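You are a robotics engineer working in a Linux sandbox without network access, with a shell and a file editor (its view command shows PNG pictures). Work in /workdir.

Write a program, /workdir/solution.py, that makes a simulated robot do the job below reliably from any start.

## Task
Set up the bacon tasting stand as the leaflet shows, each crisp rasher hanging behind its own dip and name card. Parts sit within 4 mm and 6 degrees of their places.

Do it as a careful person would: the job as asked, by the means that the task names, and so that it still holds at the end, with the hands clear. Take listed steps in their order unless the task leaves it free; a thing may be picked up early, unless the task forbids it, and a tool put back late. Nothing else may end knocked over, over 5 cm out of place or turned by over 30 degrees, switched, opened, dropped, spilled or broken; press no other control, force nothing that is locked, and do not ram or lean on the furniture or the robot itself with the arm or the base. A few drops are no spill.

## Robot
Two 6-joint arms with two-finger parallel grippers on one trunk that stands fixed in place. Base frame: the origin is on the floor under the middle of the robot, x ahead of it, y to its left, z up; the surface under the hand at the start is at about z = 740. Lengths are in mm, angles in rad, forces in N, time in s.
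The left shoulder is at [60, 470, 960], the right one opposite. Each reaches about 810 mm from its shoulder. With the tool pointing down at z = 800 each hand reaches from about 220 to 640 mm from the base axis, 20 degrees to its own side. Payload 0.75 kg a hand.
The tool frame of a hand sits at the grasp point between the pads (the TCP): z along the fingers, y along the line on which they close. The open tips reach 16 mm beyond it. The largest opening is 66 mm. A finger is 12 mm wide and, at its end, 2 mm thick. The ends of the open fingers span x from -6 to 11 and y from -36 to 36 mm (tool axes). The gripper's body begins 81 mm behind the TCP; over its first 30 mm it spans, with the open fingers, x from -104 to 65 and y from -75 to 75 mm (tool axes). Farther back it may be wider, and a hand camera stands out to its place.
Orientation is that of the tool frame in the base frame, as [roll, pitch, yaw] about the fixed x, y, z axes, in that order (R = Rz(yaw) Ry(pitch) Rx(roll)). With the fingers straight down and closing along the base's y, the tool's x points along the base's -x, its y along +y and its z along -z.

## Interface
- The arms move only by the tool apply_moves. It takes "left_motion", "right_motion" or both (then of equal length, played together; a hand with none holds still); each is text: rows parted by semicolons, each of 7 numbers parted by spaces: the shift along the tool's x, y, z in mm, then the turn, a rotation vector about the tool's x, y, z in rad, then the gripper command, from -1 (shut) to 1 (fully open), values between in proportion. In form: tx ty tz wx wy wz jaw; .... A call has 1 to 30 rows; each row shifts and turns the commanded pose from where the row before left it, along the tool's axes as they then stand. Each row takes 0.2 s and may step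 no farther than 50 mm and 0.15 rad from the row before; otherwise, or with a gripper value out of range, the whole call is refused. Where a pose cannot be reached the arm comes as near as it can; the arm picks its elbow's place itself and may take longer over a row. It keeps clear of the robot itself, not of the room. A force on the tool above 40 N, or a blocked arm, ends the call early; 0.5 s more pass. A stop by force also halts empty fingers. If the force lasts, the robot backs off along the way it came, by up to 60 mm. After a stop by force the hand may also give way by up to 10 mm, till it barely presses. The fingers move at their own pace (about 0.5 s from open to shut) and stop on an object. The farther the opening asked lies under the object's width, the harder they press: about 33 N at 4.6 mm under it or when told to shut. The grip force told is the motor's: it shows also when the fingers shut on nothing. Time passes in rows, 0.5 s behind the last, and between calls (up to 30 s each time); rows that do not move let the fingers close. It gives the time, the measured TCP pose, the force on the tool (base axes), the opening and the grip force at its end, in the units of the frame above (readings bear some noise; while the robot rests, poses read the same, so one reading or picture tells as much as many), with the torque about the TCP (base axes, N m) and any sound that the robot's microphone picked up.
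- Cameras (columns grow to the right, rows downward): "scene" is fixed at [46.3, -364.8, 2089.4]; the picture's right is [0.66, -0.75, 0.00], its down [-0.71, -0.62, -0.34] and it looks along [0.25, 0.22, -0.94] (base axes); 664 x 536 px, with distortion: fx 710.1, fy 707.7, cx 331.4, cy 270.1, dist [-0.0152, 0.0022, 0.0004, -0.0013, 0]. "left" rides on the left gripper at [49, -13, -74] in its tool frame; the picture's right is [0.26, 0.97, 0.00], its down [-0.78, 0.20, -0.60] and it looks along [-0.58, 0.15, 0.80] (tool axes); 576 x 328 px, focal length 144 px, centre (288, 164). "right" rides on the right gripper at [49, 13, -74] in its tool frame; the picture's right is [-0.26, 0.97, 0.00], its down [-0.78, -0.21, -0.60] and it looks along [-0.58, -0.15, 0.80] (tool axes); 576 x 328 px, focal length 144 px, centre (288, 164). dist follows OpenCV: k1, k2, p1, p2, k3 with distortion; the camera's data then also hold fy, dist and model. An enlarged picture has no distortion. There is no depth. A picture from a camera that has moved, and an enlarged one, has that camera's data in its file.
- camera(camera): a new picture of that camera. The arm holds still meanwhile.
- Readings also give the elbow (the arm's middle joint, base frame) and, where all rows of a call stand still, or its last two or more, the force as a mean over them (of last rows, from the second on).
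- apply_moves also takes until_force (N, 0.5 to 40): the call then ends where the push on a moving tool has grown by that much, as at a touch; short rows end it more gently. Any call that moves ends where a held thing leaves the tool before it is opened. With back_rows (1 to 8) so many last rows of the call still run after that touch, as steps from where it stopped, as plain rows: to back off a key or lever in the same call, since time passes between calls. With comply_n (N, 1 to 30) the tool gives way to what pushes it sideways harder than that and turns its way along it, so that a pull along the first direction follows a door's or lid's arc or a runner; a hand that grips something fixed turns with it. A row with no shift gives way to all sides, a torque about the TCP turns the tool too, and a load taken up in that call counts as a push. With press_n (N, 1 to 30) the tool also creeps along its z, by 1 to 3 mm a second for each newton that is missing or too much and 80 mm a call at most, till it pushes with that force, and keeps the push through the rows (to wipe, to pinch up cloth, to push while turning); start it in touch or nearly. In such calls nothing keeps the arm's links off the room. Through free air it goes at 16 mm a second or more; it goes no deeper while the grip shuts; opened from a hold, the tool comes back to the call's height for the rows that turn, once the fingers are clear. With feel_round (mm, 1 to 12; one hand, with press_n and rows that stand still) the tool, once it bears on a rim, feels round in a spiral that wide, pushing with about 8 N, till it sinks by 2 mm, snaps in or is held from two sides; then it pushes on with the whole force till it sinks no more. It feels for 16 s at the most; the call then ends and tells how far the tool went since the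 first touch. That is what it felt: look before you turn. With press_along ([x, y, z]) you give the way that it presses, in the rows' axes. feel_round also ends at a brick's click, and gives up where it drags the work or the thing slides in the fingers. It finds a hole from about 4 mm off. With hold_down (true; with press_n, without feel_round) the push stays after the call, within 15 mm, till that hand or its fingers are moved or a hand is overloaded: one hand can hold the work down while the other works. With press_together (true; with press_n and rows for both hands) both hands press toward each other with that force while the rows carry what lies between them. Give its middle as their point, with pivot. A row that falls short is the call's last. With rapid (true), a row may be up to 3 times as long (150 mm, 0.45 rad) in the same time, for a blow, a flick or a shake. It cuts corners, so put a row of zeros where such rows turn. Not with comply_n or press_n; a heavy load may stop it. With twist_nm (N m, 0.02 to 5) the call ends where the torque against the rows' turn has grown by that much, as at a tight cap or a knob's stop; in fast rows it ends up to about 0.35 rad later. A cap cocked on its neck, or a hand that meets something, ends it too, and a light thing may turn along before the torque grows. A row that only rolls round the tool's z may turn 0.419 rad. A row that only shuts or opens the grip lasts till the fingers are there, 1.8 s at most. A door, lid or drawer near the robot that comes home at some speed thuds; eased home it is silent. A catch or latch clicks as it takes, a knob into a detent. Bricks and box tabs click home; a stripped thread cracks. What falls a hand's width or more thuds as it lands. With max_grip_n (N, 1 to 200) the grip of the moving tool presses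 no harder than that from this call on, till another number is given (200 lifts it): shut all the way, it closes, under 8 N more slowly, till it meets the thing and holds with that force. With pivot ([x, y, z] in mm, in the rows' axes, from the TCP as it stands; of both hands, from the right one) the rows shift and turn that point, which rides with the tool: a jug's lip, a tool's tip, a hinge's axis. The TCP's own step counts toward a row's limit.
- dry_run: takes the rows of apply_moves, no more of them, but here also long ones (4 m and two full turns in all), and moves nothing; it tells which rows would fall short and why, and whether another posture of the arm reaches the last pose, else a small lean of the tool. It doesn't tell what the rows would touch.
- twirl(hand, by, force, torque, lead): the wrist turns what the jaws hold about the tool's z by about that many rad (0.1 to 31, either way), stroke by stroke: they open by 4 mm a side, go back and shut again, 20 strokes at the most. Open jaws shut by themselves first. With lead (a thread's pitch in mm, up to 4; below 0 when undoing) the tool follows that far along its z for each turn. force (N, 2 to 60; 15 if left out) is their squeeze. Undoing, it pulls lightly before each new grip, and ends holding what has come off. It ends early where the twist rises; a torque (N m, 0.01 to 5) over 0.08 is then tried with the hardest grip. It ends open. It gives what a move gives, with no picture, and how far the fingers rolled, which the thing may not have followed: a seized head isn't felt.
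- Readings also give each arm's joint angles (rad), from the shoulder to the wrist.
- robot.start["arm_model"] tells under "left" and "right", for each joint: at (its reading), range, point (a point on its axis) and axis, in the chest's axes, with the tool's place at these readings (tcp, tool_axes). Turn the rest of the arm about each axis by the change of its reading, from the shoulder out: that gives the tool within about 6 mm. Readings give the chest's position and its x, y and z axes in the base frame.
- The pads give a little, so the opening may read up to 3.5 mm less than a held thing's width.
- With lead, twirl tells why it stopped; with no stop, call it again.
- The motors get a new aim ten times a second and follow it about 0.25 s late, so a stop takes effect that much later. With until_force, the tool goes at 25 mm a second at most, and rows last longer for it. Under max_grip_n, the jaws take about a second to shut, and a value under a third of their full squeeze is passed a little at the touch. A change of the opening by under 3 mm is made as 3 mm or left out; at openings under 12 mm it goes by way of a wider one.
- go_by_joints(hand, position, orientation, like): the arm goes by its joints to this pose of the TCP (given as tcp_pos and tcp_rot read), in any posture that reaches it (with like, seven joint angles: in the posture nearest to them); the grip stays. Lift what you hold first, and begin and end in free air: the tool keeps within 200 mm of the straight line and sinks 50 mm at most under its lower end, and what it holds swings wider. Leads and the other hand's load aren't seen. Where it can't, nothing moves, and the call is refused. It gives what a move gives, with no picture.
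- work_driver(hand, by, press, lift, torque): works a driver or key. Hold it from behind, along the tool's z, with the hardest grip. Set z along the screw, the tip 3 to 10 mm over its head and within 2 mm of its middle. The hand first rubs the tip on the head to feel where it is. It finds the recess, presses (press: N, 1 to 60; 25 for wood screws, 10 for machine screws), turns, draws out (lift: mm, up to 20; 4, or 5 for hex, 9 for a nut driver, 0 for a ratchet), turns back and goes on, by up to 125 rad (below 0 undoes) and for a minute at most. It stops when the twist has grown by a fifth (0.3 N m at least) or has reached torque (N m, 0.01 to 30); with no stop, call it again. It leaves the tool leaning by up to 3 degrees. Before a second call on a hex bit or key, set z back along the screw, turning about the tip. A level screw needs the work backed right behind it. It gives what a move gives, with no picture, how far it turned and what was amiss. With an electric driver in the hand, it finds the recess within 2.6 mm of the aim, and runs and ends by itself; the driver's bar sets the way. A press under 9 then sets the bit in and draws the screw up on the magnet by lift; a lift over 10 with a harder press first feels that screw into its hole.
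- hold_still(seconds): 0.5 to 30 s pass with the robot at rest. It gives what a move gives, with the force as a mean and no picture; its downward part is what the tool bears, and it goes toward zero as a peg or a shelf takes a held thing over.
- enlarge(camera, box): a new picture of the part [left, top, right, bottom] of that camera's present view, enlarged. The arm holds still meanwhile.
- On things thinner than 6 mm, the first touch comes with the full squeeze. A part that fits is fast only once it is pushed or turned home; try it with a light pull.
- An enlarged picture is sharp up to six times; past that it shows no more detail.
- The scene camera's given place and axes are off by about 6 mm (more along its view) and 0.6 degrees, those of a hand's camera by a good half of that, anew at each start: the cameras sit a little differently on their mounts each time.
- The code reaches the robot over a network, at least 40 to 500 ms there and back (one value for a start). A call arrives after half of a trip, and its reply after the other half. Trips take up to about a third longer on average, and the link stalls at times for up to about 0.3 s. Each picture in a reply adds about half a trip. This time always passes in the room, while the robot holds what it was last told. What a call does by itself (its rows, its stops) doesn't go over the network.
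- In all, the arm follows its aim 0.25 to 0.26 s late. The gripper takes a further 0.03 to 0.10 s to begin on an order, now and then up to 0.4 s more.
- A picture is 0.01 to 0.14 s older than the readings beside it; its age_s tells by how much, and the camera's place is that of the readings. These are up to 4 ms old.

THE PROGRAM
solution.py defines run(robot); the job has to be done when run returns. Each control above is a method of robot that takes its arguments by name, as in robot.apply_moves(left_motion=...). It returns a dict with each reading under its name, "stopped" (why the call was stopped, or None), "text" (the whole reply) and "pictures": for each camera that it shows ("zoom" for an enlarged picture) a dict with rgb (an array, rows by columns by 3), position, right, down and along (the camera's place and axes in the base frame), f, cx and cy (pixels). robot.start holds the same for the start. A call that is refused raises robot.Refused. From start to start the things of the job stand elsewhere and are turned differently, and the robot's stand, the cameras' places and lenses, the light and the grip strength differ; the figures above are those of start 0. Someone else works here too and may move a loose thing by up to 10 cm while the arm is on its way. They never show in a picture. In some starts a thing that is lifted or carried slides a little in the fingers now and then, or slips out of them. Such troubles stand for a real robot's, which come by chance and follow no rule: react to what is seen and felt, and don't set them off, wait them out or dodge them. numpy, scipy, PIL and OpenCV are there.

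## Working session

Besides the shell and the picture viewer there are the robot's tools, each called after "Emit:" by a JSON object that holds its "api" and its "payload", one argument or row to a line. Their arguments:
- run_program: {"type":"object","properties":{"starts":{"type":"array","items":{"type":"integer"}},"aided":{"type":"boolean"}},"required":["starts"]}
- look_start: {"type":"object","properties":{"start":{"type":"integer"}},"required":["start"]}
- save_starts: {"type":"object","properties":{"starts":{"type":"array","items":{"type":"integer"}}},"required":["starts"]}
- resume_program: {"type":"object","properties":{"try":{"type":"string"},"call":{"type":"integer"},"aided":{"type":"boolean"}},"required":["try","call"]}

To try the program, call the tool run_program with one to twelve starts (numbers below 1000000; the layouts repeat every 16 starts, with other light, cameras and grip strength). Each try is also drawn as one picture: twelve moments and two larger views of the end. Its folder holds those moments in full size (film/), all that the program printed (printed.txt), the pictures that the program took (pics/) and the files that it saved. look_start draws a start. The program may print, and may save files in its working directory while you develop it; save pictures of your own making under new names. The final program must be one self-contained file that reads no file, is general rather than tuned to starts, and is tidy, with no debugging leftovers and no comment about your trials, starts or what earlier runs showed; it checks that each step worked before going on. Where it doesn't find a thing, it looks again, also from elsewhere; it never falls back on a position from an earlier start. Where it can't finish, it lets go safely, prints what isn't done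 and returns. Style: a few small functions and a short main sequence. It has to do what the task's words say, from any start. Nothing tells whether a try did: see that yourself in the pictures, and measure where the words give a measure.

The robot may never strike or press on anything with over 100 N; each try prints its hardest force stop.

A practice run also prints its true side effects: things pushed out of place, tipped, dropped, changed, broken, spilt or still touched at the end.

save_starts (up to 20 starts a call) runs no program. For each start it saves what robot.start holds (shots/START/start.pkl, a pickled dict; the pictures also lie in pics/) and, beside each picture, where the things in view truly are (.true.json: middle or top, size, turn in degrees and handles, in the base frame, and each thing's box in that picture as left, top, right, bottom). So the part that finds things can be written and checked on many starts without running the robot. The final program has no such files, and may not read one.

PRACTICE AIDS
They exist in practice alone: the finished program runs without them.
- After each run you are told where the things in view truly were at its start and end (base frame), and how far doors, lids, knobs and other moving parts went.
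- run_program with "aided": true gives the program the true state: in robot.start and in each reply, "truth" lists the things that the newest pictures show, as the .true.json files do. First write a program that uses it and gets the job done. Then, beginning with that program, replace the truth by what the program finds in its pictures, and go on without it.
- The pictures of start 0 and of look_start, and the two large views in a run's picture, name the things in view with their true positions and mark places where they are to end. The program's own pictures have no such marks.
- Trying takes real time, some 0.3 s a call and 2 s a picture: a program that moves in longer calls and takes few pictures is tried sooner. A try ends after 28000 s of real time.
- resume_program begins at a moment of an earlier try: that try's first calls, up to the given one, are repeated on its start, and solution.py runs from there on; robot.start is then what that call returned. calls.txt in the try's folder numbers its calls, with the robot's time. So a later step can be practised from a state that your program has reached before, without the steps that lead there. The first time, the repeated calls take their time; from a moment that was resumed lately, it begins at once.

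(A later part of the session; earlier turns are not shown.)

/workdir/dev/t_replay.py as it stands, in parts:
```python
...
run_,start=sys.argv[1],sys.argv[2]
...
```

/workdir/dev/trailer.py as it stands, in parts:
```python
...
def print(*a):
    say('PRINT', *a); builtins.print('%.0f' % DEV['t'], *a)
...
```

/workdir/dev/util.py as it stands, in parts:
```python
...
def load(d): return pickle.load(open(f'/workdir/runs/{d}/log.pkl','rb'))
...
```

```bash
cd /workdir; cat src/h_work.py; cat src/g_plan.py
```

```text
# ---------------------------------------------------------------- looking closely

def close_views(world, arm, part, *poses):
    """The hand camera's whole view, and an enlarged one of the part's lower end at these poses."""
    corners = part.kind.corners[part.kind.corners[:, 2] < 50]
    points = np.vstack([carry(T, corners) + shift for T in poses for shift in np.vstack([np.eye(3), -np.eye(3)]) * 12])
    return [world.look(arm), world.look(arm, points)]


def refit(world, views, thing, near):
    """Renews a thing's pose, best at the point near, and gives the share of its edges that agree.
    It counts as in its seat unless it plainly is not."""
    home = thing.home
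    about = pose(home[:3, :3], near)
    found = fit(views, thing, home, thing.slack, 3, home if thing.support else about)
    if found.share < 0.8 and thing is not world.stand:
        if not thing.support:
            other = fit(views, thing, nearby(views[0], thing.kind, home, 12), RESTING, 3, about)
        elif thing.kind.strays:
            sharp = views[1:] if thing.kind is CARD else views
            found, *others = [fit(sharp, thing, home @ stray, thing.slack, 3) for stray in [at(), *thing.kind.strays]]
            other = best_of(others)
        else:
            other = best_of(fit(views, thing, home @ at(z=z), (3, 3, 2, 3, 3, 2), 5) for z in (0, 4))
        if other.share > (found.share if thing.slack is RESTING else max(found.share + 0.11, 0.69)):
            found, thing.seat = other, thing.seat if thing.support else levelled(other.T)
        if thing.kind is POST and (stuck := fit_stuck(views, thing, home)).share > max(found.share, other.share) + 0.11:
            found = stuck
    world.shift(thing, found.T if found.share > thing.kind.proof else home)
    return found.share


def confirm(world, views, thing, near):
    """Refits a thing and what bears it; what is not there is lost."""
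    if thing.support:
        confirm(world, views, thing.support, near)
    if refit(world, views, thing, near) <= thing.kind.proof:
        thing.lost = True
        raise Trouble('%s is not where it was' % thing)


def inspect(world, arm, part, thing):
    """Confirms a thing in close views of a part."""
    confirm(world, close_views(world, arm, part, part.T), thing, part.T[:3, 3])


def rolled(view, T):
    """A held rasher's pose, rolled between the fingers till its legs lie where they are seen, if they show plainly."""
    rolls = [T @ at(z=-6) @ twist([roll * DEG, 0, 0, 0, 0, 0]) @ at(z=6) for roll in spread(9, 0.75)]
    return next(iter(search(view, LEGS, rolls, np.zeros((1, 3)), 1, least=0.66)), T)


def check_hold(arm, views):
    """Finds how the part lies in the fingers: as it was taken, unless it has plainly slid or swung. Gives how far its foot moved."""
    part, about, before = arm.load, arm.tool @ at(*TIP), arm.load.T
    extent, tips = norm(carry(inv(about) @ part.T, part.kind.corners), axis=1).max(), (inv(part.T) @ about)[2, 3]

    def slid(drop, swing, play):
        T = about @ pose(ry(swing * DEG)) @ inv(about) @ part.T @ at(z=-drop)
        return fit(views, part, T, (.6, play / extent / DEG, .5, play, .5, play), 2 + play, about)
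    by_the_pin = part.kind is POST and arm.gap < 9
    found = slid(by_the_pin * (SHOULDER + 2 - tips), 0, 1.1)
    if found.share < 0.8 and not by_the_pin:
        drops, least = np.arange(0, max(part.kind.top - tips, 1), 7), 0.6 if part.kind is POST else 0.75
        other = best_of(slid(drop, 0, 4.5) for drop in drops)
        if part.kind is POST and max(found.share, other.share) < 0.5:
            other = best_of(slid(drop, swing, 4.5) for drop, swing in grid(drops, spread(32, 8)))
        found = other if other.share > max(found.share + 0.12, least) else found
    part.T = rolled(views[1], found.T) if part.kind is RASHER else found.T
    arm.held = inv(arm.tool) @ part.T
    return norm((part.T - before)[:3, 3])


def seems_there(views, part):
    """Renews a part's pose from afar; in doubt it stands upright and near its seat."""
    fits = [fit(views, part, part.home @ lapse, part.slack, 2) for lapse in [at(), *part.kind.lapses]]
    found = max(fits, key=lambda found: found.share - lean_of(found.T) / 4 - max(norm((found.T - part.home)[:2, 3]), 5) / 110)
    seen = found.share > {POST: 0.16, RAIL: 0.4, RASHER: 0.4}.get(part.kind, 0.62)
    part.T = found.T if seen else part.home
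    return seen


def review(world, parts, within):
    """Looks the parts over with the scene camera; gives those that seem not to be in their places.
    The rail is held by its pins, so a small shift of it is the camera's error at that height."""
    stand_back(world)
    views = [world.zoom(carry(world.stand.home, half * [1, 1, 5])) for half in STAND_HALVES]
    world.rest(world.stand, None, fit(views, world.stand, world.stand.home, (.02, .02, .5, 2, 2, .2), 4).T)
    unseen = [part for part in parts if part.known and any(in_view(view, part) for view in views) and not seems_there(views, part)]
    error = world.offset(world.rail)[:3, 3]
    for part in parts if norm(error) < 2.5 else []:
        part.T = at(*-world.stand.T[:3, :3] @ error * (part.kind in ALOFT)) @ part.T
    return [part for part in parts if part in unseen or not world.is_placed(part, within)]


# ---------------------------------------------------------------- taking and putting

def lookout(world, stance, part):
    """A pose over the seat for a good look; the hand is tilted back till it also sees enough of the support."""
    arm, support = stance.arm, stance.support
    arm.opening = 66
    for pitch in (0, 12, 24, 36):
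        T = arm.within_reach(hover(stance, part, part.kind.lookout) @ pose(ry(pitch * DEG)))
        if not support or len(View(arm.lens, T @ arm.mount, fingers(T, 66), world.bodies()).edges(support, support.T)) > 40:
            break
    return beside(world, arm, T, part.kind.asides[0])


def stance_on(part, stance):
    """The stance for where the part was last seen; unless it is stuck, the fingers will set it upright."""
    return replace(stance, support=None, seat=part.T if part.is_stuck else levelled(part.T, part.T[2, 3]))


def has_moved(part, stance):
    """Whether the part lies so far from where it was thought to be that the stance no longer serves."""
    actual = stance_on(part, stance)
    return norm((actual.place - stance.place)[:3, 3]) > 15 or stance.arm.strain(actual.tool) > 0.1


def grasp(part, stance):
    """Closes the fingers on a part where it was last seen; gives the stance for that pose."""
    arm, kind = stance.arm, part.kind
    arm.origin, stance = stance, stance_on(part, stance)
    arm.opening = kind.opening
    arm.move(hover(stance, part))
    arm.move(stance.tool)
    arm.settle(stance.tool, 1.5)
    offset = untwist(inv(stance.tool) @ arm.tool) * [0, 1, 0, 1, 0, 1]
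    arm.grip(0, kind.force)
    if not max(0.4 * kind.width, kind.width - 7) < arm.gap < kind.width + 4:
        raise Trouble('the fingers did not close on %s' % part)
    arm.load, arm.held, part.support = part, inv(stance.grasp @ twist(offset)), None
    return stance


def release(world, stance):
    arm, part = stance.arm, stance.arm.load
    arm.move(arm.tool, learn=False)
    arm.load = None
    world.rest(part, stance.support, stance.seat)
    arm.grip(part.kind.opening)
    arm.move(hover(stance, part))


def take(part, stance):
    stance.arm.move(grasp(part, stance).above(part.kind.lift), 6)


def aim(world, stance):
    """Brings the held part near its seat and finds how both lie; a support that shows badly is sought anew from afar."""
    arm, part, support = stance.arm, stance.arm.load, stance.support
    for least in (0.5, 0):
        stance.grasp = inv(arm.held)
        travel(world, arm, beside(world, arm, stance.above(part.kind.lift), part.kind.asides[1], part.kind is POST and support))
        views = close_views(world, arm, part, part.T, stance.place)
        if part.kind is not RAIL and check_hold(arm, views) > 12 and least:
            continue
        if not support or refit(world, views, support, stance.place[:3, 3]) > max(least, support.kind.proof):
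            return
        look_round(world, [support])
        if not support.known:
            break
    raise Trouble('the seat for %s is not in sight' % part)


def insert(stance, nudge, leeway):
    """Leads the held part into its seat, a nudge beside where that was seen; tells whether it went in.
    The leeway is how high one that is led in by a corner may seem to stay."""
    arm, kind = stance.arm, stance.arm.load.kind
    stance.grasp, aside = inv(arm.held), at(*nudge * arm.tool[:2, 0] / norm(arm.tool[:2, 0]))
    top, mouth, *inside = [aside @ T for T in [stance.above(kind.lift)] + stance.entry(kind.depth)]
    arm.follow(path([arm.tool, raised(arm, arm.tool, top[2, 3]), top], 7))
    arm.settle(top, 2, carry(arm.held, (0, 0, kind.corners[:, 2].min())))
    arm.move(mouth, 7)
    arm.settle(mouth, 0.9, arm.held[:3, 3])
    arm.follow(path([arm.tool] + inside, 2.5), learn=False)
    if arm.miss(inside[-1], arm.held[:3, 3])[2] > 5.7:
        return False
    if kind.depth:
        arm.move(aside @ stance.above(-2.5), 4, learn=False)
    _, across, height = arm.miss(stance.tool, arm.held[:3, 3]) @ stance.place[:3, :3]
    return abs(across) < 2.9 and height < leeway if stance.corner else height < 5.7


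def put(world, part, stance):
    for attempt, nudge in enumerate((0, 1.5, -1.5, 0, 3, -3)):
        aim(world, stance)
        if insert(stance, nudge, 2.9 + 0.4 * attempt):
            return release(world, stance)
        stance.arm.move(stance.above(part.kind.lift), 6)
    raise Trouble('%s does not go into its seat' % part)


def adjust(world, part, stance):
    """Sets a part straight without taking it from its seat."""
    arm = stance.arm
    grasp(part, stance)
    if part.kind in ALOFT:
        stance.grasp = inv(arm.held)
        arm.move(stance.above(1.5), 4)
        arm.settle(stance.above(1.5), 0.7, arm.held[:3, 3])
    release(world, stance)


def bring(world, part):
    """Brings a part to its place, by way of a resting place where one hand cannot."""
    for _ in range(5):
        if not part.known:
            raise Trouble('%s is not in sight' % part)
        source, target = Planner(world, part).first_leg()
        askew = world.is_seated(part) and not world.is_placed(part, 2)
        travel(world, source.arm, lookout(world, source, part))
        inspect(world, source.arm, part, world.stand if askew else part)
        if world.is_placed(part) and not askew:
            return
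        if has_moved(part, source) and not askew:
            continue
        if world.is_seated(part):
            adjust(world, part, source)
            target = source
        else:
            take(part, source)
            put(world, part, target)
        target.arm.move(lookout(world, target, part))
        inspect(world, target.arm, part, part)
        if abs(carry(world.stand.T, STAND.corners) - carry(world.stand.home, STAND.corners))[:, :2].max() > 3:
            look_round(world, [world.stand])
        if world.is_placed(part):
            return
    if not world.is_seated(part):
        raise Trouble('%s does not stay in its place' % part)


def let_go(world):
    """Frees the hands; what one holds goes back where it came from, or is set down there as well as may be."""
    for arm in world.arms:
        part = arm.load
        if part:
            try:
                put(world, part, arm.origin)
            except Trouble as trouble:
                print(trouble)
        if arm.load:
            travel(world, arm, arm.origin.above(part.kind.lift))
            arm.move(arm.origin.above(part.kind.depth / 2), 4, learn=False)
            release(world, arm.origin)
            part.lost = True
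        if arm.opening == 0:
            arm.grip(min(arm.gap + 20, 66))


# ---------------------------------------------------------------- the job

def place_all(world, parts):
    """Sees to each part in turn; one that gives trouble waits till the others are done."""
    queue = list(parts)
    for _ in range(len(parts) + 6):
        part = queue.pop(0)
        try:
            bring(world, part)
        except Trouble as trouble:
            print(trouble)
            queue.append(part)
            let_go(world)
            look_round(world, world.things)
            if not any(part.known for part in queue):
                break
        if not queue:
            return
    raise Trouble('gave up on ' + ', '.join(map(str, queue)))


def do_step(world, step):
    """Places a step's parts, the farthest first, and then sets right whatever of the work so far seems amiss."""
    place_all(world, sorted(step, key=lambda part: -norm(world.offset(part)[:2, 3])))
    for within in (2.4, 2.8, 3.2):
        amiss = review(world, world.parts[:world.parts.index(step[-1]) + 1], within)
        if not amiss:
            return
        place_all(world, amiss)
    stand_back(world)


def get_ready(world):
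    """Finds the things and calibrates the cameras and arms."""
    survey(world, clear_view(world), world.things)
    if not world.stand.known:
        look_round(world, [world.stand])
    calibrate(world)
    look_round(world, world.things)


def withdraw(world):
    """Leaves the job with the hands empty and clear."""
    try:
        let_go(world)
        stand_back(world)
    except Trouble as trouble:
        print(trouble)


def run(robot):
    world = World(robot)
    try:
        get_ready(world)
        for step in world.steps:
            do_step(world, step)
    except (Trouble, robot.Refused) as trouble:
        print(trouble)
        withdraw(world)
    undone = [str(part) for part in world.parts if not world.is_placed(part, 4)]
    print('not done: ' + ', '.join(undone) if undone else 'the stand is set up')


# ---------------------------------------------------------------- planning

@dataclass
class Stance:
    """How an arm stands to a seat when it takes a part from it or puts one in."""
    arm: Arm
    support: Thing               # None for the table
    seat: np.ndarray             # on the support
    posture: np.ndarray          # the part's turn and lean in the seat
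    grasp: np.ndarray            # the tool's pose on the part
    way: np.ndarray              # the direction in which the part comes out
    corner: float                # the x of the corner that goes in first, or 0
    cost: float = 0

    @property
    def place(self):
        return self.support.T @ self.seat if self.support else self.seat

    @property
    def tool(self):
        return self.place @ self.posture @ self.grasp

    def above(self, height):
        """The tool's pose at this height on the way out."""
        return at(*self.way * height / self.way[2]) @ self.tool

    def entry(self, depth):
        """The tool's poses that lead the part in, from over the mouth.
        Corner first, it slides up to its end stop and is then laid level."""
        if not self.corner:
            return [self.above(depth + 4), self.above(max(depth - 9, 0))]
        pivot, side = self.place @ self.posture @ at(self.corner), np.sign(self.corner)
        return [pivot @ pose(ry(side * pitch * DEG), (side * slide, 0, height)) @ inv(pivot) @ self.tool
                for slide, height, pitch in ((-4.5, depth + 4, 9), (-4.5, 1.5, 9), (3.5, 1.5, 9), (2.5, 1, 0))]


def hover(stance, part, extra=0):
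    """The pose above the grasp at which the open fingers are clear of the part."""
    return raised(stance.arm, stance.tool, stance.place[2, 3] + part.kind.top + 20 + extra - TIP[2] * stance.tool[2, 2])


def clearance(stance, part, obstacles, neighbours):
    """The least room for the open hand on its way to the seat, and for the part on its way out."""
    T, bodies = stance.tool, stance.arm.bodies
    way_in = [T] + line(T, hover(stance, part), 40)
    room = min(Bodies(bodies(U, 66 if U is way_in[-1] else part.kind.opening)).gap(obstacles) for U in way_in)
    way_out = [stance.above(part.kind.lift / 2), stance.above(part.kind.lift), stance.entry(part.kind.depth)[1]]
    for U in way_out if room > -1 else ():
        room = min(room, Bodies(bodies(U, part.kind.width)).gap(obstacles), Bodies(part.bodies(U @ inv(stance.grasp))).gap(neighbours))
    return room


def stances(arm, kind, support, seat, grasp, putting):
    """All stances within the arm's reach for one grasp, the easiest first."""
    (x, z, tilt), found = grasp, []
    G, pivot = at(x, 0, z) @ pose(ry(-tilt * DEG) @ DOWN) @ at(*-TIP), at(0, 0, min(z, 0) if putting else z / 3)
    corners = {kind.corner * putting, -kind.corner * putting}
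    for yaw, lean, slope, corner in grid(np.arange(0, 360, kind.period or 10) * DEG, kind.leans[putting], kind.slopes, corners):
        stance = Stance(arm, support, seat, at(yaw=yaw) @ pivot @ twist([lean * DEG, 0, 0, 0, 0, 0]) @ inv(pivot), G, None, corner)
        stance.way = (stance.place @ stance.posture)[:3, :3] @ [slope, 0, 1]
        T = stance.tool
        strain = max(map(arm.strain, [T, stance.above(kind.lift)] + stance.entry(kind.depth)[:2 * bool(corner)]))
        if strain < 0.03:
            effort = np.interp(strain, (-0.25, 0, 0.03), (0, 2, 6)) + abs(arm.polar(T)[3]) / 2
            stance.cost = effort + abs(tilt - kind.grasps[0][2]) / 30 + round(abs(T[2, 1]) / DEG) / 3 - 3 * slope
            found.append(stance)
    return sorted(found, key=lambda stance: stance.cost)


class Planner:
    """Finds the legs, each a (take, put) of stances, that bring a part to a seat."""

    def __init__(self, world, part):
        self.world, self.part, self.obstacles, self.known = world, part, world.obstacles(part), {}

    def stance(self, arm, seat, grasp, putting):
        key = arm, seat[0], seat[1].tobytes(), grasp, putting
            best, neighbours = None, None
            for stance in stances(arm, self.part.kind, *seat, grasp, putting):
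                if best and stance.cost > best.cost:
                    break
                neighbours = neighbours or self.world.neighbours(self.part, seat[0])
                room = clearance(stance, self.part, self.obstacles, neighbours)
                stance.cost += max(6 - room, 0) / 4 + 12 * (room < 1.2)
                if room > -1 and not (best and best.cost < stance.cost):
                    best = stance
            self.known[key] = best

    def leg(self, source, target):
        """The cheapest (cost, take, put) from one seat to another."""
        legs = [(np.inf, None, None)]
        for arm, grasp in itertools.product(self.world.arms, self.part.kind.grasps):
            take = self.stance(arm, source, grasp, False)
            put = take and self.stance(arm, target, grasp, True)
            if put:
                legs.append((2 + take.cost + put.cost, take, put))
        return min(legs, key=lambda leg: leg[0])

    def stations(self):
        """Seats where the part may rest while the other hand comes, the most central first."""
        world, kind = self.world, self.part.kind
        spare = {CUP: [(None, at(x, y, TABLE)) for x, y in grid(np.arange(260, 560, 30), spread(150, 30))]
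                 + [(world.stand, at(x, 50, BOARD)) for x in spread(120, 30)],
                 RAIL: [(None, at(x, y, TABLE, np.pi / 2)) for x, y in grid(np.arange(220, 400, 30), spread(100, 50))]}.get(kind, [])
        found = []
        for support, seat in spare + world.free_seats(kind):
            T = support.T @ seat if support else seat
            if T[0, 3] > world.front() + 20 and Bodies(self.part.bodies(T)).gap(world.neighbours(self.part, support)) > 10:
                found.append((max(norm(T[:2, 3] - arm.shoulder[:2]) for arm in world.arms), support, seat))
        return [(support, seat) for _, support, seat in sorted(found, key=lambda station: station[0])[:12]]

    def first_leg(self):
        part = self.part
        source = part.support, inv(part.support.T) @ part.T if part.is_stuck else part.seat
        target = self.world.stand, part.goal
        best = self.leg(source, target)
        for station in self.stations() if best[0] > 7 else []:
            onward = self.leg(station, target)[0]
            if onward < best[0]:
                cost, take, put = self.leg(source, station)
                best = min(best, (cost + onward, take, put), key=lambda leg: leg[0])
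        if best[1] is None:
            raise Trouble('no hand can bring %s to its place' % part)
        return best[1:]
```

View /workdir/runs/047_start139/film.png

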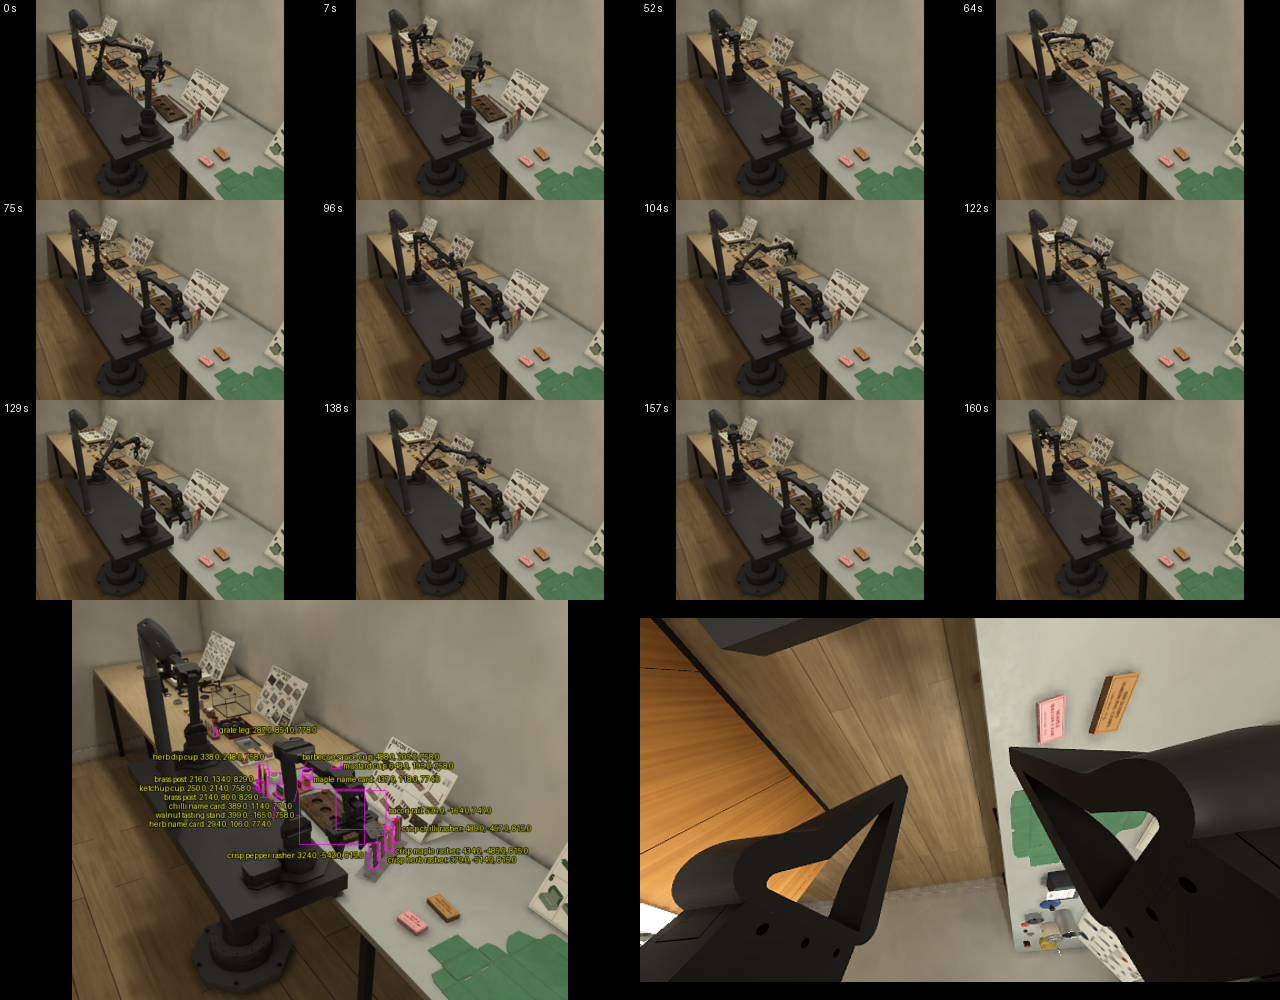

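View /workdir/runs/047_start140/film.png

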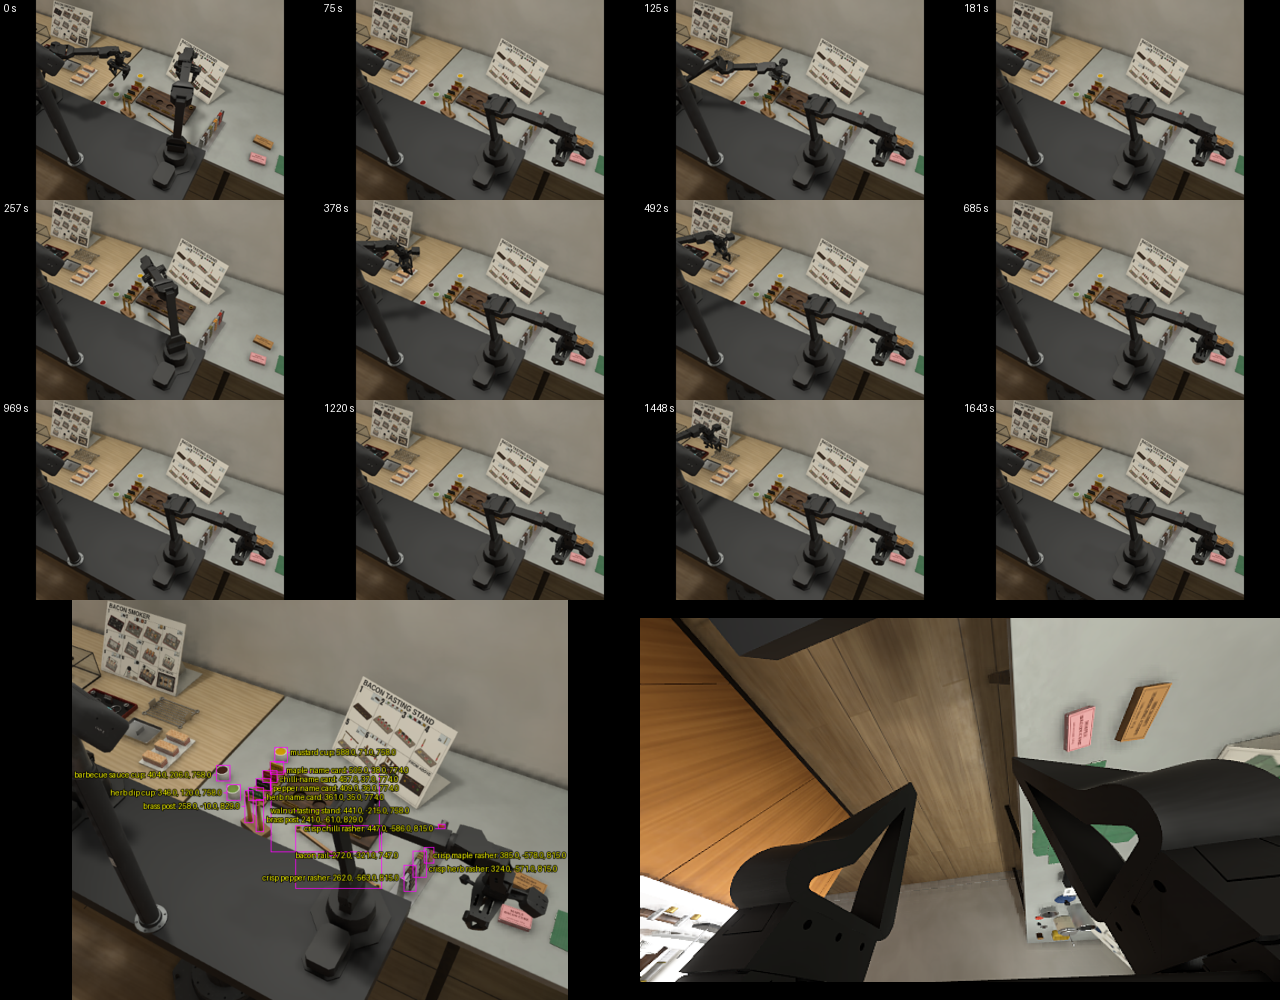

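View /workdir/runs/047_start149/film.png

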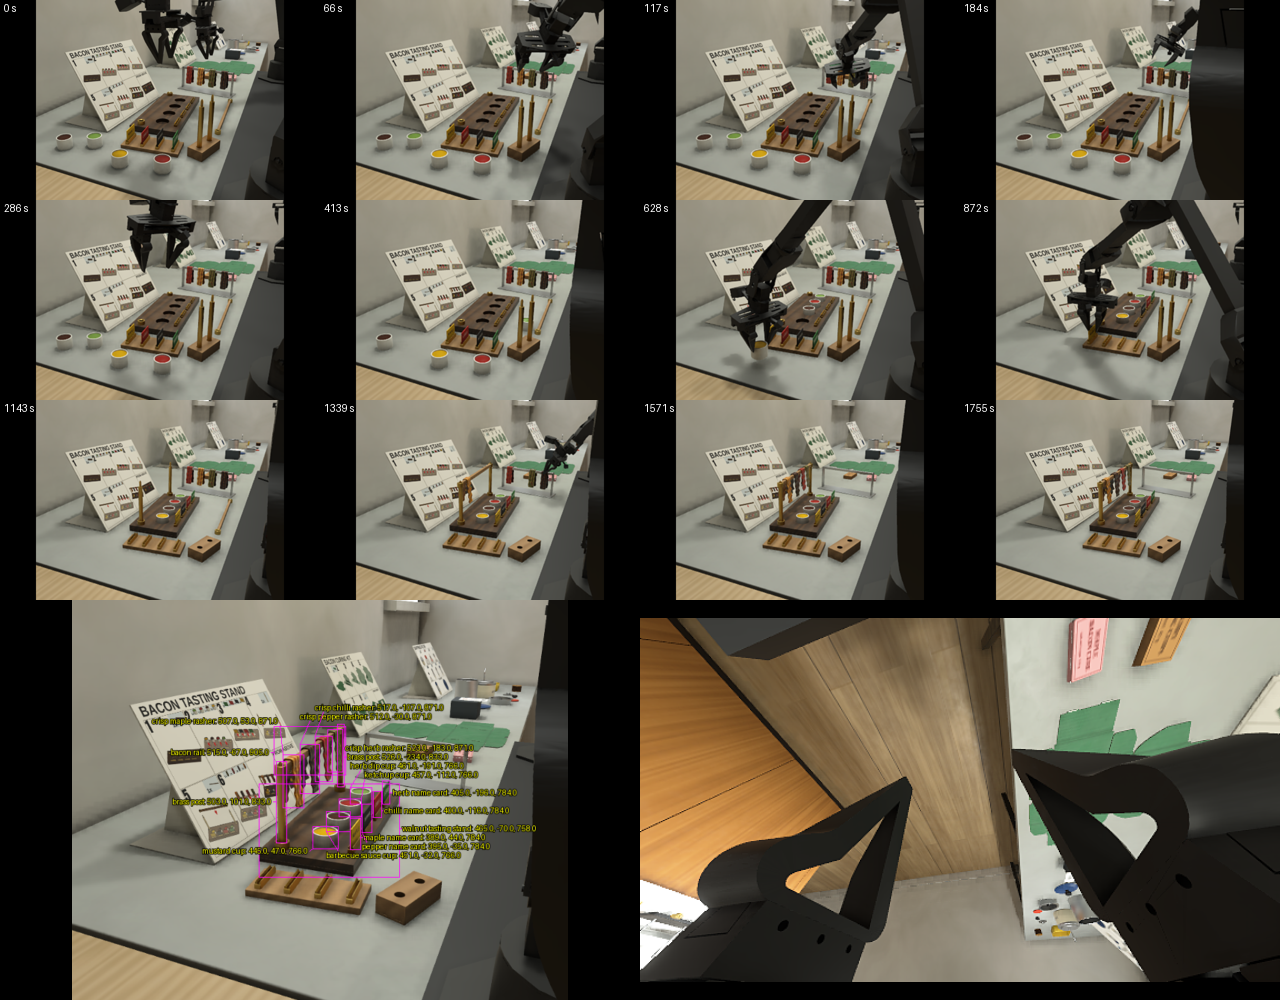

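```bash
cd /workdir; cat build.sh; cat dev/trailer.py; cat dev/t_replay.py; cat dev/rp.py; cat dev/lib.py; ls dev; python - <<'E'
import pickle
for s in (139,140,149,138):
    try:
        d=pickle.load(open(f'shots/{s}/start.pkl','rb'))
    except Exception as e:
        print(s,e); continue
    p=d['pictures']['scene']
    print(s,{k:(v if k!='rgb' else v.shape) for k,v in p.items()})
E
```

```text
#!/bin/bash
cd /workdir; cat src/[a-z]_*.py > solution.py
[ "$1" = dev ] && cat dev/trailer.py >> solution.py
[ -n "$2" ] && cat "$2" >> solution.py
python -m py_compile solution.py && wc -l solution.py


# ======== development trailer
import pickle, time, builtins, traceback, os
np.set_printoptions(precision=1, suppress=True, linewidth=200)
DEV = dict(t=0, truth={}, n=0, calls=0, log=open('dev.txt', 'w'), cpu=time.process_time(), world=None)
TRUE_NAMES = {CUP: dict(maple='mustard cup', pepper='barbecue sauce cup', chilli='ketchup cup', herb='herb dip cup'),
              CARD: {f: f + ' name card' for f in COLUMNS}, RASHER: {f: 'crisp %s rasher' % f for f in COLUMNS},
              STAND: {'': 'walnut tasting stand'}, RAIL: {'': 'bacon rail'}}
def say(*a):
    builtins.print('%6.1f #%d' % (DEV['t'], DEV['calls']), *a, file=DEV['log'], flush=True)
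def print(*a):
    say('PRINT', *a); builtins.print('%.0f' % DEV['t'], *a)
def truth_of(thing):
    c = [t for t in DEV['truth'].get('all', []) if t['name'] == TRUE_NAMES.get(thing.kind, {}).get(thing.label) or (thing.kind is POST and 'post' in t['name'])]
    if not c: return ''
    mid = carry(thing.T, (thing.kind.corners[1:].min(0) + thing.kind.corners[1:].max(0)) / 2)
    t = min(c, key=lambda t: norm(mid - t['centre']))
    return 'est-true %s yaw %.1f tilt %s' % (mid - t['centre'], (yaw_of(thing.T) / DEG - t['yaw'] + 90) % 180 - 90 if thing.kind.period else 0, t.get('tilt'))
class Spy:
    def __init__(s, robot): s.r = robot; s.start = robot.start; s.Refused = robot.Refused
    def __getattr__(s, name):
        def call(**k):
            r = getattr(s.r, name)(**k); DEV['calls'] += 1
            DEV['t'] = r.get('time_s', DEV['t'])
            if r.get('truth'): DEV['truth']['all'] = r['truth']
            odd = [l for l in r['text'].split('\n') if l.split(':')[0].split('_')[0] not in ('time', 'left', 'right', 'chest position', 'chest axes')] if name == 'apply_moves' else []
            odd = [l[:200] for l in odd if any(w in l.lower() for w in ('sound', 'short', 'stop', 'thud', 'click', 'crack', 'slip', 'left the'))]
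            odd = [l for l in odd if not l.startswith('stops so far')]
            if odd or r.get('stopped'): say('REPLY', r.get('stopped'), odd)
            return r
        return call
def dev_picture(views, things, tag):
    ims = []
    for v in views:
        im = (255 * (np.clip(v.rgb, 0, 255) / 255) ** .65).astype(np.uint8); k = 1.5 if im.shape[1] < 700 else 1
        im = cv2.resize(im, None, fx=k, fy=k, interpolation=cv2.INTER_CUBIC)
        for thing in things:
            E = v.edges(thing, thing.T)
            if len(E):
                u, _ = v.normals(E, thing.T); m, n, f = v.match(E, thing.T, 2)
                for a, b, c in zip(u, m, f): cv2.circle(im, tuple((((a + .5) * k - .5) * 16).astype(int)), 16, (0, 255, 0) if c and norm(a - b) < 1.2 else (255, 0, 255), -1, cv2.LINE_AA, 4)
        ims.append(im)
    DEV['n'] += 1; name = 'v%03d_%s' % (DEV['n'], tag.replace('the ', '').replace(' ', '_'))
    cv2.imwrite(name + '.jpg', np.hstack(ims)[:, :, ::-1], [1, 85])
    w = DEV['world']
    pickle.dump(dict(views=[dict(rgb=cv2.imencode('.png', v.raw)[1], f=v.f, cx=v.centre[0] + .5, cy=v.centre[1] + .5, T=v.T, hands=getattr(v, 'handpose', None)) for v in views],
                     things=[(t.kind.name, t.label, t.T, t.known, w.things.index(t.support) if t.support else None) for t in w.things], truth=DEV['truth'].get('all')), open(name + '.pkl', 'wb'))
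    return name
_init = View.__init__
def _view_init(s, picture, *a, **k): _init(s, picture, *a, **k); s.raw = picture['rgb']
View.__init__ = _view_init
_look = World.look
def _wlook(s, arm, *a):
    v = _look(s, arm, *a); v.handpose = (arm.tool, arm.gap); DEV['views'] = (DEV.get('views', []) + [v])[-2:]; return v
World.look = _wlook
_fit = fit
def fit(views, thing, T, doubt, reach, about=None):
    r = _fit(views, thing, T, doubt, reach, about); share, U = r.share, r.T
    if DEV.get('verbose') and DEV.get('lastfit') != (thing, tuple(doubt), DEV['calls']):
        DEV['lastfit'] = (thing, tuple(doubt), DEV['calls'])
        ref = T if about is None else about; d = inv(ref) @ U @ inv(T) @ ref
        say('     fit %s %.2f' % (thing, share), d[:3, 3], rotvec(d[:3, :3]) / DEG)
    return r
def traced(name, before=None, after=None, verbose=False):
    f = globals()[name]
    def g(*a, **k):
        if before: before(*a)
        old = DEV.get('verbose'); DEV['verbose'] = verbose or old; r = None
        try:
            r = f(*a, **k); return r
        finally:
            DEV['verbose'] = old
            if after:
                try: after(r, *a)
                except Exception: say(traceback.format_exc())
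    globals()[name] = g
def off(w, part):
    d = inv(w.stand.T @ part.goal) @ part.T; return 'off %s lean %.1f' % (d[:3, 3], lean_of(d) / DEG)
def desc(s): return '%s corner %.0f tilt %.0f lean %.0f slope %.1f cost %.1f at %s on %s' % (s.arm.side, s.corner, np.arccos(-s.grasp[2, 2]) / DEG, lean_of(s.posture) / DEG, norm(s.way[:2]) / s.way[2], s.cost, s.place[:3, 3], s.support)
traced('inspect', None, lambda r, w, arm, p, t: say('  inspect', p, dev_picture(DEV['views'], [p] + [p.support] * bool(p.support), 'inspect ' + str(p)), truth_of(p), off(w, p)), True)
def _hold_before(arm, views): DEV['held'], DEV['held0'] = arm.load, arm.held
traced('check_hold', _hold_before, lambda r, arm, views: say('  hold gap %.1f' % arm.gap, truth_of(DEV['held']), 'turn', rotvec((inv(DEV['held0']) @ arm.held)[:3, :3]) / DEG, 'lean %.1f' % (lean_of(DEV['held'].T) / DEG)), True)
def _aim_after(r, w, s):
    load = s.arm.load
    if load: say('  aim', s.support and truth_of(s.support), dev_picture(DEV['views'], [load] + [s.support] * bool(s.support), 'aim ' + str(load)))
traced('aim', None, _aim_after, True)
traced('look_round', lambda w, things: say('LOOK ROUND', [str(t) for t in things][:2], untwist(inv(w.stand.home) @ w.stand.T) / np.repeat([DEG, 1], 3)))
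traced('insert', None, lambda r, s, nudge, leeway: say('  insert', r, nudge, s.arm.load and (s.arm.miss(s.tool, s.arm.held[:3, 3]), 'gap', s.arm.gap)))
def true_off(w, part):
    all = DEV['truth'].get('all', []); st = [t for t in all if 'stand' in t['name']]
    c = [t for t in all if t['name'] == TRUE_NAMES.get(part.kind, {}).get(part.label) or (part.kind is POST and 'post' in t['name'])]
    if not c or not st: return ''
    mid = (part.kind.corners[1:].min(0) + part.kind.corners[1:].max(0)) / 2; t = min(c, key=lambda t: norm(carry(part.T, mid) - t['centre']))
    R = w.stand.T[:3, :3]; posts = [np.array(t['centre']) for t in all if 'post' in t['name']]
    if len(posts) == 2 and abs(norm(posts[0] - posts[1]) - 336) < 4:
        d = posts[0] - posts[1]; d = d * np.sign(d @ R[:, 0]); R = rz(np.arctan2(d[1], d[0]))
    return 'true %s/%s' % (R.T @ (np.array(t['centre']) - st[0]['centre']) + [0, 0, 18] - carry(part.goal, mid), t['tilt'])
_zoom = World.zoom
def _wzoom(s, points):
    v = _zoom(s, points); DEV['views'] = (DEV.get('views', []) + [v])[-2:]; return v
World.zoom = _wzoom
def _review_after(r, w, parts, within):
    say('REVIEW', dev_picture(DEV['views'], parts + [w.stand], 'review'), 'amiss', [str(p) for p in r or []], 'stand', untwist(inv(w.stand.home) @ w.stand.T)[3:],
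        *['\n      %s %s %s' % (p, off(w, p), true_off(w, p)) for p in parts if p.kind in ALOFT or p.kind is parts[-1].kind or p in (r or [])])
traced('review', None, _review_after, True)
traced('adjust', lambda w, p, s: (say('ADJUST', p, off(w, p)), builtins.print('%.0f adjust' % DEV['t'], p)))
traced('take', lambda p, s: say('TAKE', p, desc(s), 'cpu %.0f' % time.process_time()))
traced('put', lambda w, p, s: say('PUT', p, desc(s)))
traced('survey', None, lambda r, w, v, things: say('SURVEY', dev_picture([v], [t for t in things if t.known], 'survey'), 'lost', [str(t) for t in things if not t.known], *['\n      %s %s' % (t, truth_of(t)) for t in things if t.known and t.kind in (STAND, RAIL, CUP)]))
traced('calibrate', None, lambda r, w: say('CALIBRATED', *[(a.zeros / DEG, rotvec((inv(a.given_mount) @ a.mount)[:3, :3]) / DEG, (inv(a.given_mount) @ a.mount)[:3, 3], untwist(inv(at(*a.shoulder)) @ a.footing) / np.repeat([DEG, 1], 3)) for a in w.arms], truth_of(w.stand)))
_sighting = sighting
DEV['sight'] = []
def sighting(views, thing, T, predict):
    f = _fit(views, thing, T, *(((1, 1, 1, 5, 5, 5), 1.5) if thing is GRIPPER else (LOOSE, 4))); old = thing.T; thing.T = f.T; d = inv(old) @ f.T
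    say('  cal %s %.2f' % (thing, f.share), d[:3, 3], rotvec(d[:3, :3]) / DEG, 'cam', views[0].T[:3, 3], 'f', [round(v.f) for v in views], dev_picture(views, [thing], 'cal') if DEV.get('calpics') else ''); thing.T = old
    DEV['sight'].append((thing.kind.name, f.share, inv(views[0].T) @ f.T, f.certainty, [(a.q, a.given_mount) for a in DEV['world'].arms], views[0].T))
    return _sighting(views, thing, T, predict)
DEV['servo'] = []
_follow = Arm.follow
def _afollow(s, poses, learn=True):
    rec = dict(side=s.side, t=DEV['t'], start=s.q.copy(), want=s.angles_at(poses[-1]), play=s.play, load=str(s.load), learn=learn, n=len(poses), before=s.command)
    _follow(s, poses, learn); rec.update(q=s.q.copy(), cmd=s.command); DEV['servo'].append(rec)
Arm.follow = _afollow
_move = Arm.move
def _amove(s, T, *a, **k):
    try: _move(s, T, *a, **k)
    finally: say('       move z %.0f miss' % T[2, 3], s.miss(T, s.held[:3, 3] if s.load else TIP), rotvec(s.tool[:3, :3] @ T[:3, :3].T) / DEG, 'strain %.2f' % s.strain(T))
Arm.move = _amove
_winit = World.__init__
def _world_init(s, robot): _winit(s, robot); DEV['world'] = s
World.__init__ = _world_init
_run = run
def run(robot):
    try: _run(Spy(robot))
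    except Exception as e: print(repr(e) if 'enough' in repr(e) else traceback.format_exc()[-700:])
    pickle.dump(dict(servo=DEV['servo'], sight=DEV['sight'], truth=DEV['truth'].get('all')), open('log.pkl', 'wb'))
    say('END cpu %.0f' % time.process_time())
from lib import *
import json,sys
run_,start=sys.argv[1],sys.argv[2]
files=[f for f in sorted(glob.glob(f'/workdir/runs/{run_}/pics/*.png')) if not f.split('/')[-1].startswith('000')]
class Fake:
    def __init__(s):
        s.start=pickle.load(open(f'/workdir/shots/{start}/start.pkl','rb'));s.i=0
    def pic(s,key):
        f=files[s.i];s.i+=1;assert key in f,(key,f)
        d=json.load(open(f[:-3]+'json'));d={k:(np.array(v) if isinstance(v,list) else v) for k,v in d.items()};d['rgb']=cv2.imread(f)[:,:,::-1]
        return dict(pictures={key:d})
    def camera(s,camera):return s.pic(camera)
    def enlarge(s,camera,box):return s.pic('zoom')
def send(s,rows,**k):s.note(s.command-sag(s.command))
Arm.send=send
_sv=survey
def survey(world,view,things):
    before=[str(t) for t in things if t.known];_rest=world.rest;_sv(world,view,things);print("survey",[(str(t),t.known,round(yaw_of(t.T)/DEG),t.T[:2,3].round()) for t in world.fixtures+world.steps[4]])
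_sp=spot
def spot(world,view,things):print("spot",[str(t) for t in things]);_sp(world,view,things)
w=World(Fake());get_ready(w)
print(w.stand.T[:3,3],yaw_of(w.stand.T)/DEG,[(a.zeros/DEG).round(2) for a in w.arms],[str(t) for t in w.things if not t.known])
d=dict(scene=w.scene_pose.tolist(),stand=w.stand.T.tolist(),arms=[[x.tolist() for x in (a.zeros,a.mount,a.footing,a.given_mount)] for a in w.arms],
       things=[(t.T.tolist(),t.seat.tolist(),w.things.index(t.support) if t.support else None) for t in w.things])
open(f'/workdir/dev/cal_{start}.txt','w').write('CAL = '+repr(d)+'\n')
from lib import *
import json
def picture(run_,n):
    f=glob.glob(f'/workdir/runs/{run_}/pics/{n:03d}_*.png')[0]
    d=json.load(open(f[:-3]+'json'));d={k:(np.array(v) if isinstance(v,list) else v) for k,v in d.items()};d['rgb']=cv2.imread(f)[:,:,::-1];return d
class Fake:
    def __init__(s,start):s.start=pickle.load(open(f'/workdir/shots/{start}/start.pkl','rb'))
def world_of(start):
    g={};exec(open(f'cal_{start}.txt').read(),g);CAL=g['CAL'];w=World(Fake(start));w.scene_pose=np.array(CAL['scene'])
    for a,x in zip(w.arms,CAL['arms']):a.zeros,a.mount,a.footing,a.given_mount=map(np.array,x)
    for t,(T,seat,sup) in zip(w.things,CAL['things']):t.T,t.seat,t.support,t.lost=np.array(T),np.array(seat),None if sup is None else w.things[sup],False
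    return w
def hand_view(w,arm,p):
    arm.note(inverse(at(*-arm.shoulder)@matrix_of(p)@inv(arm.given_mount)));return View(p,arm.tool@arm.mount,fingers(arm.tool,arm.gap),w.bodies())
# the program's parts, for offline work
import glob,time
from util import *
exec(''.join(open(f).read() for f in sorted(glob.glob('/workdir/src/[a-z]_*.py'))))
def overlay(view,thing,T,im=None,reach=2):
    im=gam(np.clip(view.rgb,0,255)) if im is None else im
    E=view.edges(thing,T)
    if len(E):
        u,_=view.normals(E,T);m,n,f=view.match(E,T,reach)
        for a,b,c in zip(u,m,f):cv2.circle(im,tuple((a*16).astype(int)),14,(0,255,0) if c and norm(a-b)<1.2 else (255,0,255),-1,cv2.LINE_AA,4)
    return im
def crop(view,thing,T,size=(400,300),reach=2,label=''):
    E=np.vstack(thing.kind.edges(carry(inv(T),view.T[:3,3])));u=view.pixels(carry(T,E[:,:3]));u=np.clip(u,0,view.rgb.shape[1::-1])
    c=(u.min(0)+u.max(0))/2;s=min(np.array(size)/(np.ptp(u,axis=0)*1.2+20));A=np.array([[s,0,size[0]/2-s*c[0]],[0,s,size[1]/2-s*c[1]]])
    im=cv2.warpAffine(gam(np.clip(view.rgb,0,255)),A,size,flags=cv2.INTER_CUBIC);E=view.edges(thing,T)
    if len(E):
        u,_=view.normals(E,T);m,n,f=view.match(E,T,reach)
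        for a,b,k in zip(u,m,f):cv2.circle(im,tuple(((a*s+A[:,2])*16).astype(int)),16,(0,255,0) if k and norm(a-b)<1.2 else (255,0,255),-1,cv2.LINE_AA,4)
    cv2.putText(im,label,(4,16),0,.5,(255,255,0),1,cv2.LINE_AA);return im
KINDS={k.name:k for k in (STAND,LEAFLET,RACK,HOLDER,BLOCK,CUP,CARD,POST,RAIL,RASHER)}
def saved(run,n):
    f=glob.glob(f'/workdir/runs/{run}/v{n:03d}_*.pkl')[0];d=pickle.load(open(f,'rb'));things=[]
    for name,label,T,known,sup in d['things']:
        t=Thing(KINDS[name],label);t.T,t.lost=T,not known;things.append(t)
    for t,x in zip(things,d['things']):t.support=None if x[4] is None else things[x[4]]
    B=TRUNK+[b for t in things if t.known for b in t.bodies()]
    views=[View(dict(v,rgb=cv2.imdecode(v['rgb'],1)),v['T'],fingers(*v['hands']) if v['hands'] else [],B) for v in d['views']]
    return views,things,d['truth']
def show(views,things,name='a',k=1.5):
    ims=[]
    for v in views:
        im=cv2.resize(gam(np.clip(v.rgb,0,255)),None,fx=k,fy=k,interpolation=cv2.INTER_CUBIC)
        for thing in things:
            E=v.edges(thing,thing.T)
            if len(E):
                u,_=v.normals(E,thing.T);m,n,f=v.match(E,thing.T,2)
                for a,b,c in zip(u,m,f):cv2.circle(im,tuple((((a+.5)*k-.5)*16).astype(int)),16,(0,255,0) if c and norm(a-b)<1.2 else (255,0,255),-1,cv2.LINE_AA,4)
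        ims.append(im)
    if name:sheet(ims,2,name)
    return ims
ba.py
c1.py
c2.py
cal1.py
cal10.py
cal2.py
cal3.py
cal4.py
cal5.py
cal6.py
cal7.py
cal8.py
cal9.py
cal_117.txt
cal_122.txt
cal_123.txt
cal_124.txt
cal_124_old.txt
cal_133.txt
check.py
dyn.py
dyn2.py
e100.py
e40.py
e41.py
e42.py
e43.py
e44.py
e45.py
e46.py
e47.py
e48.py
e99.py
ed.py
f1.py
f2.py
f3.py
f4.py
fin.sh
fit0.py
g1.py
g2.py
g3.py
g4.py
g5.py
h1.py
k1.py
k2.py
k3.py
k4.py
k5.py
k6.py
k7.py
kin0.py
lay.py
lib.py
mkshim.py
only.py
p_servo.py
p_servo2.py
p_survey.py
pics.py
plib.py
plot.py
probe_geo.py
r1.py
r2.py
rp.py
s1.py
s2.py
s3.py
s4.py
seg.sh
shape.py
shares.py
shim.py
shim117.py
sv1.py
sv10.py
sv11.py
sv12.py
sv13.py
sv2.py
sv3.py
sv4.py
sv5.py
sv6.py
sv7.py
sv8.py
sv9.py
t1.py
t2.py
t3.py
t4.py
t5.py
t_123.py
t_123b.py
t_124.py
t_dev.py
t_hold.py
t_hold2.py
t_hold3.py
t_jam.py
t_off.py
t_order.py
t_ph.py
t_plan.py
t_reach.py
t_replay.py
t_rh.py
t_roll.py
t_roll2.py
t_route.py
t_route2.py
t_rs.py
t_rv.py
t_rv2.py
t_s2.py
t_spot.py
t_stand.py
t_survey.py
t_view.py
t_vis.py
trailer.py
u1.py
u10.py
u2.py
u3.py
u4.py
u5.py
u6.py
u7.py
u8.py
u9.py
util.py
v1.py
v10.py
v11.py
v12.py
v13.py
v2.py
v3.py
v4.py
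v5.py
v6.py
v7.py
v8.py
v9.py
views.py
139 {'position': array([ -626.5, -1738.1,  1955.2]), 'right': array([ 0.8494, -0.5278,  0.    ]), 'down': array([-0.2703, -0.435 , -0.8589]), 'along': array([ 0.4533,  0.7295, -0.5121]), 'f': 710.1, 'cx': 331.4, 'cy': 270.1, 'fy': 707.7, 'dist': array([-0.0152,  0.0022,  0.0004, -0.0013,  0.    ]), 'model': 'radial', 'age_s': 0.11, 'rgb': (536, 664, 3)}
140 {'position': array([-619.5, -734.6, 2114.2]), 'right': array([ 0.4692, -0.8831,  0.    ]), 'down': array([-0.6542, -0.3476, -0.6717]), 'along': array([ 0.5932,  0.3152, -0.7408]), 'f': 710.1, 'cx': 331.4, 'cy': 270.1, 'fy': 707.7, 'dist': array([-0.0152,  0.0022,  0.0004, -0.0013,  0.    ]), 'model': 'radial', 'age_s': 0.127, 'rgb': (536, 664, 3)}
149 {'position': array([ 104.7,  831.1, 1148.5]), 'right': array([-0.9124, -0.4093,  0.    ]), 'down': array([-0.1364,  0.304 , -0.9429]), 'along': array([ 0.386 , -0.8603, -0.3332]), 'f': 697.9, 'cx': 331.4, 'cy': 270.1, 'fy': 695.5, 'dist': array([-0.0152,  0.0022,  0.0004, -0.0013,  0.    ]), 'model': 'radial', 'age_s': 0.085, 'rgb': (536, 664, 3)}
138 [Errno 2] No such file or directory: 'shots/138/start.pkl'
```

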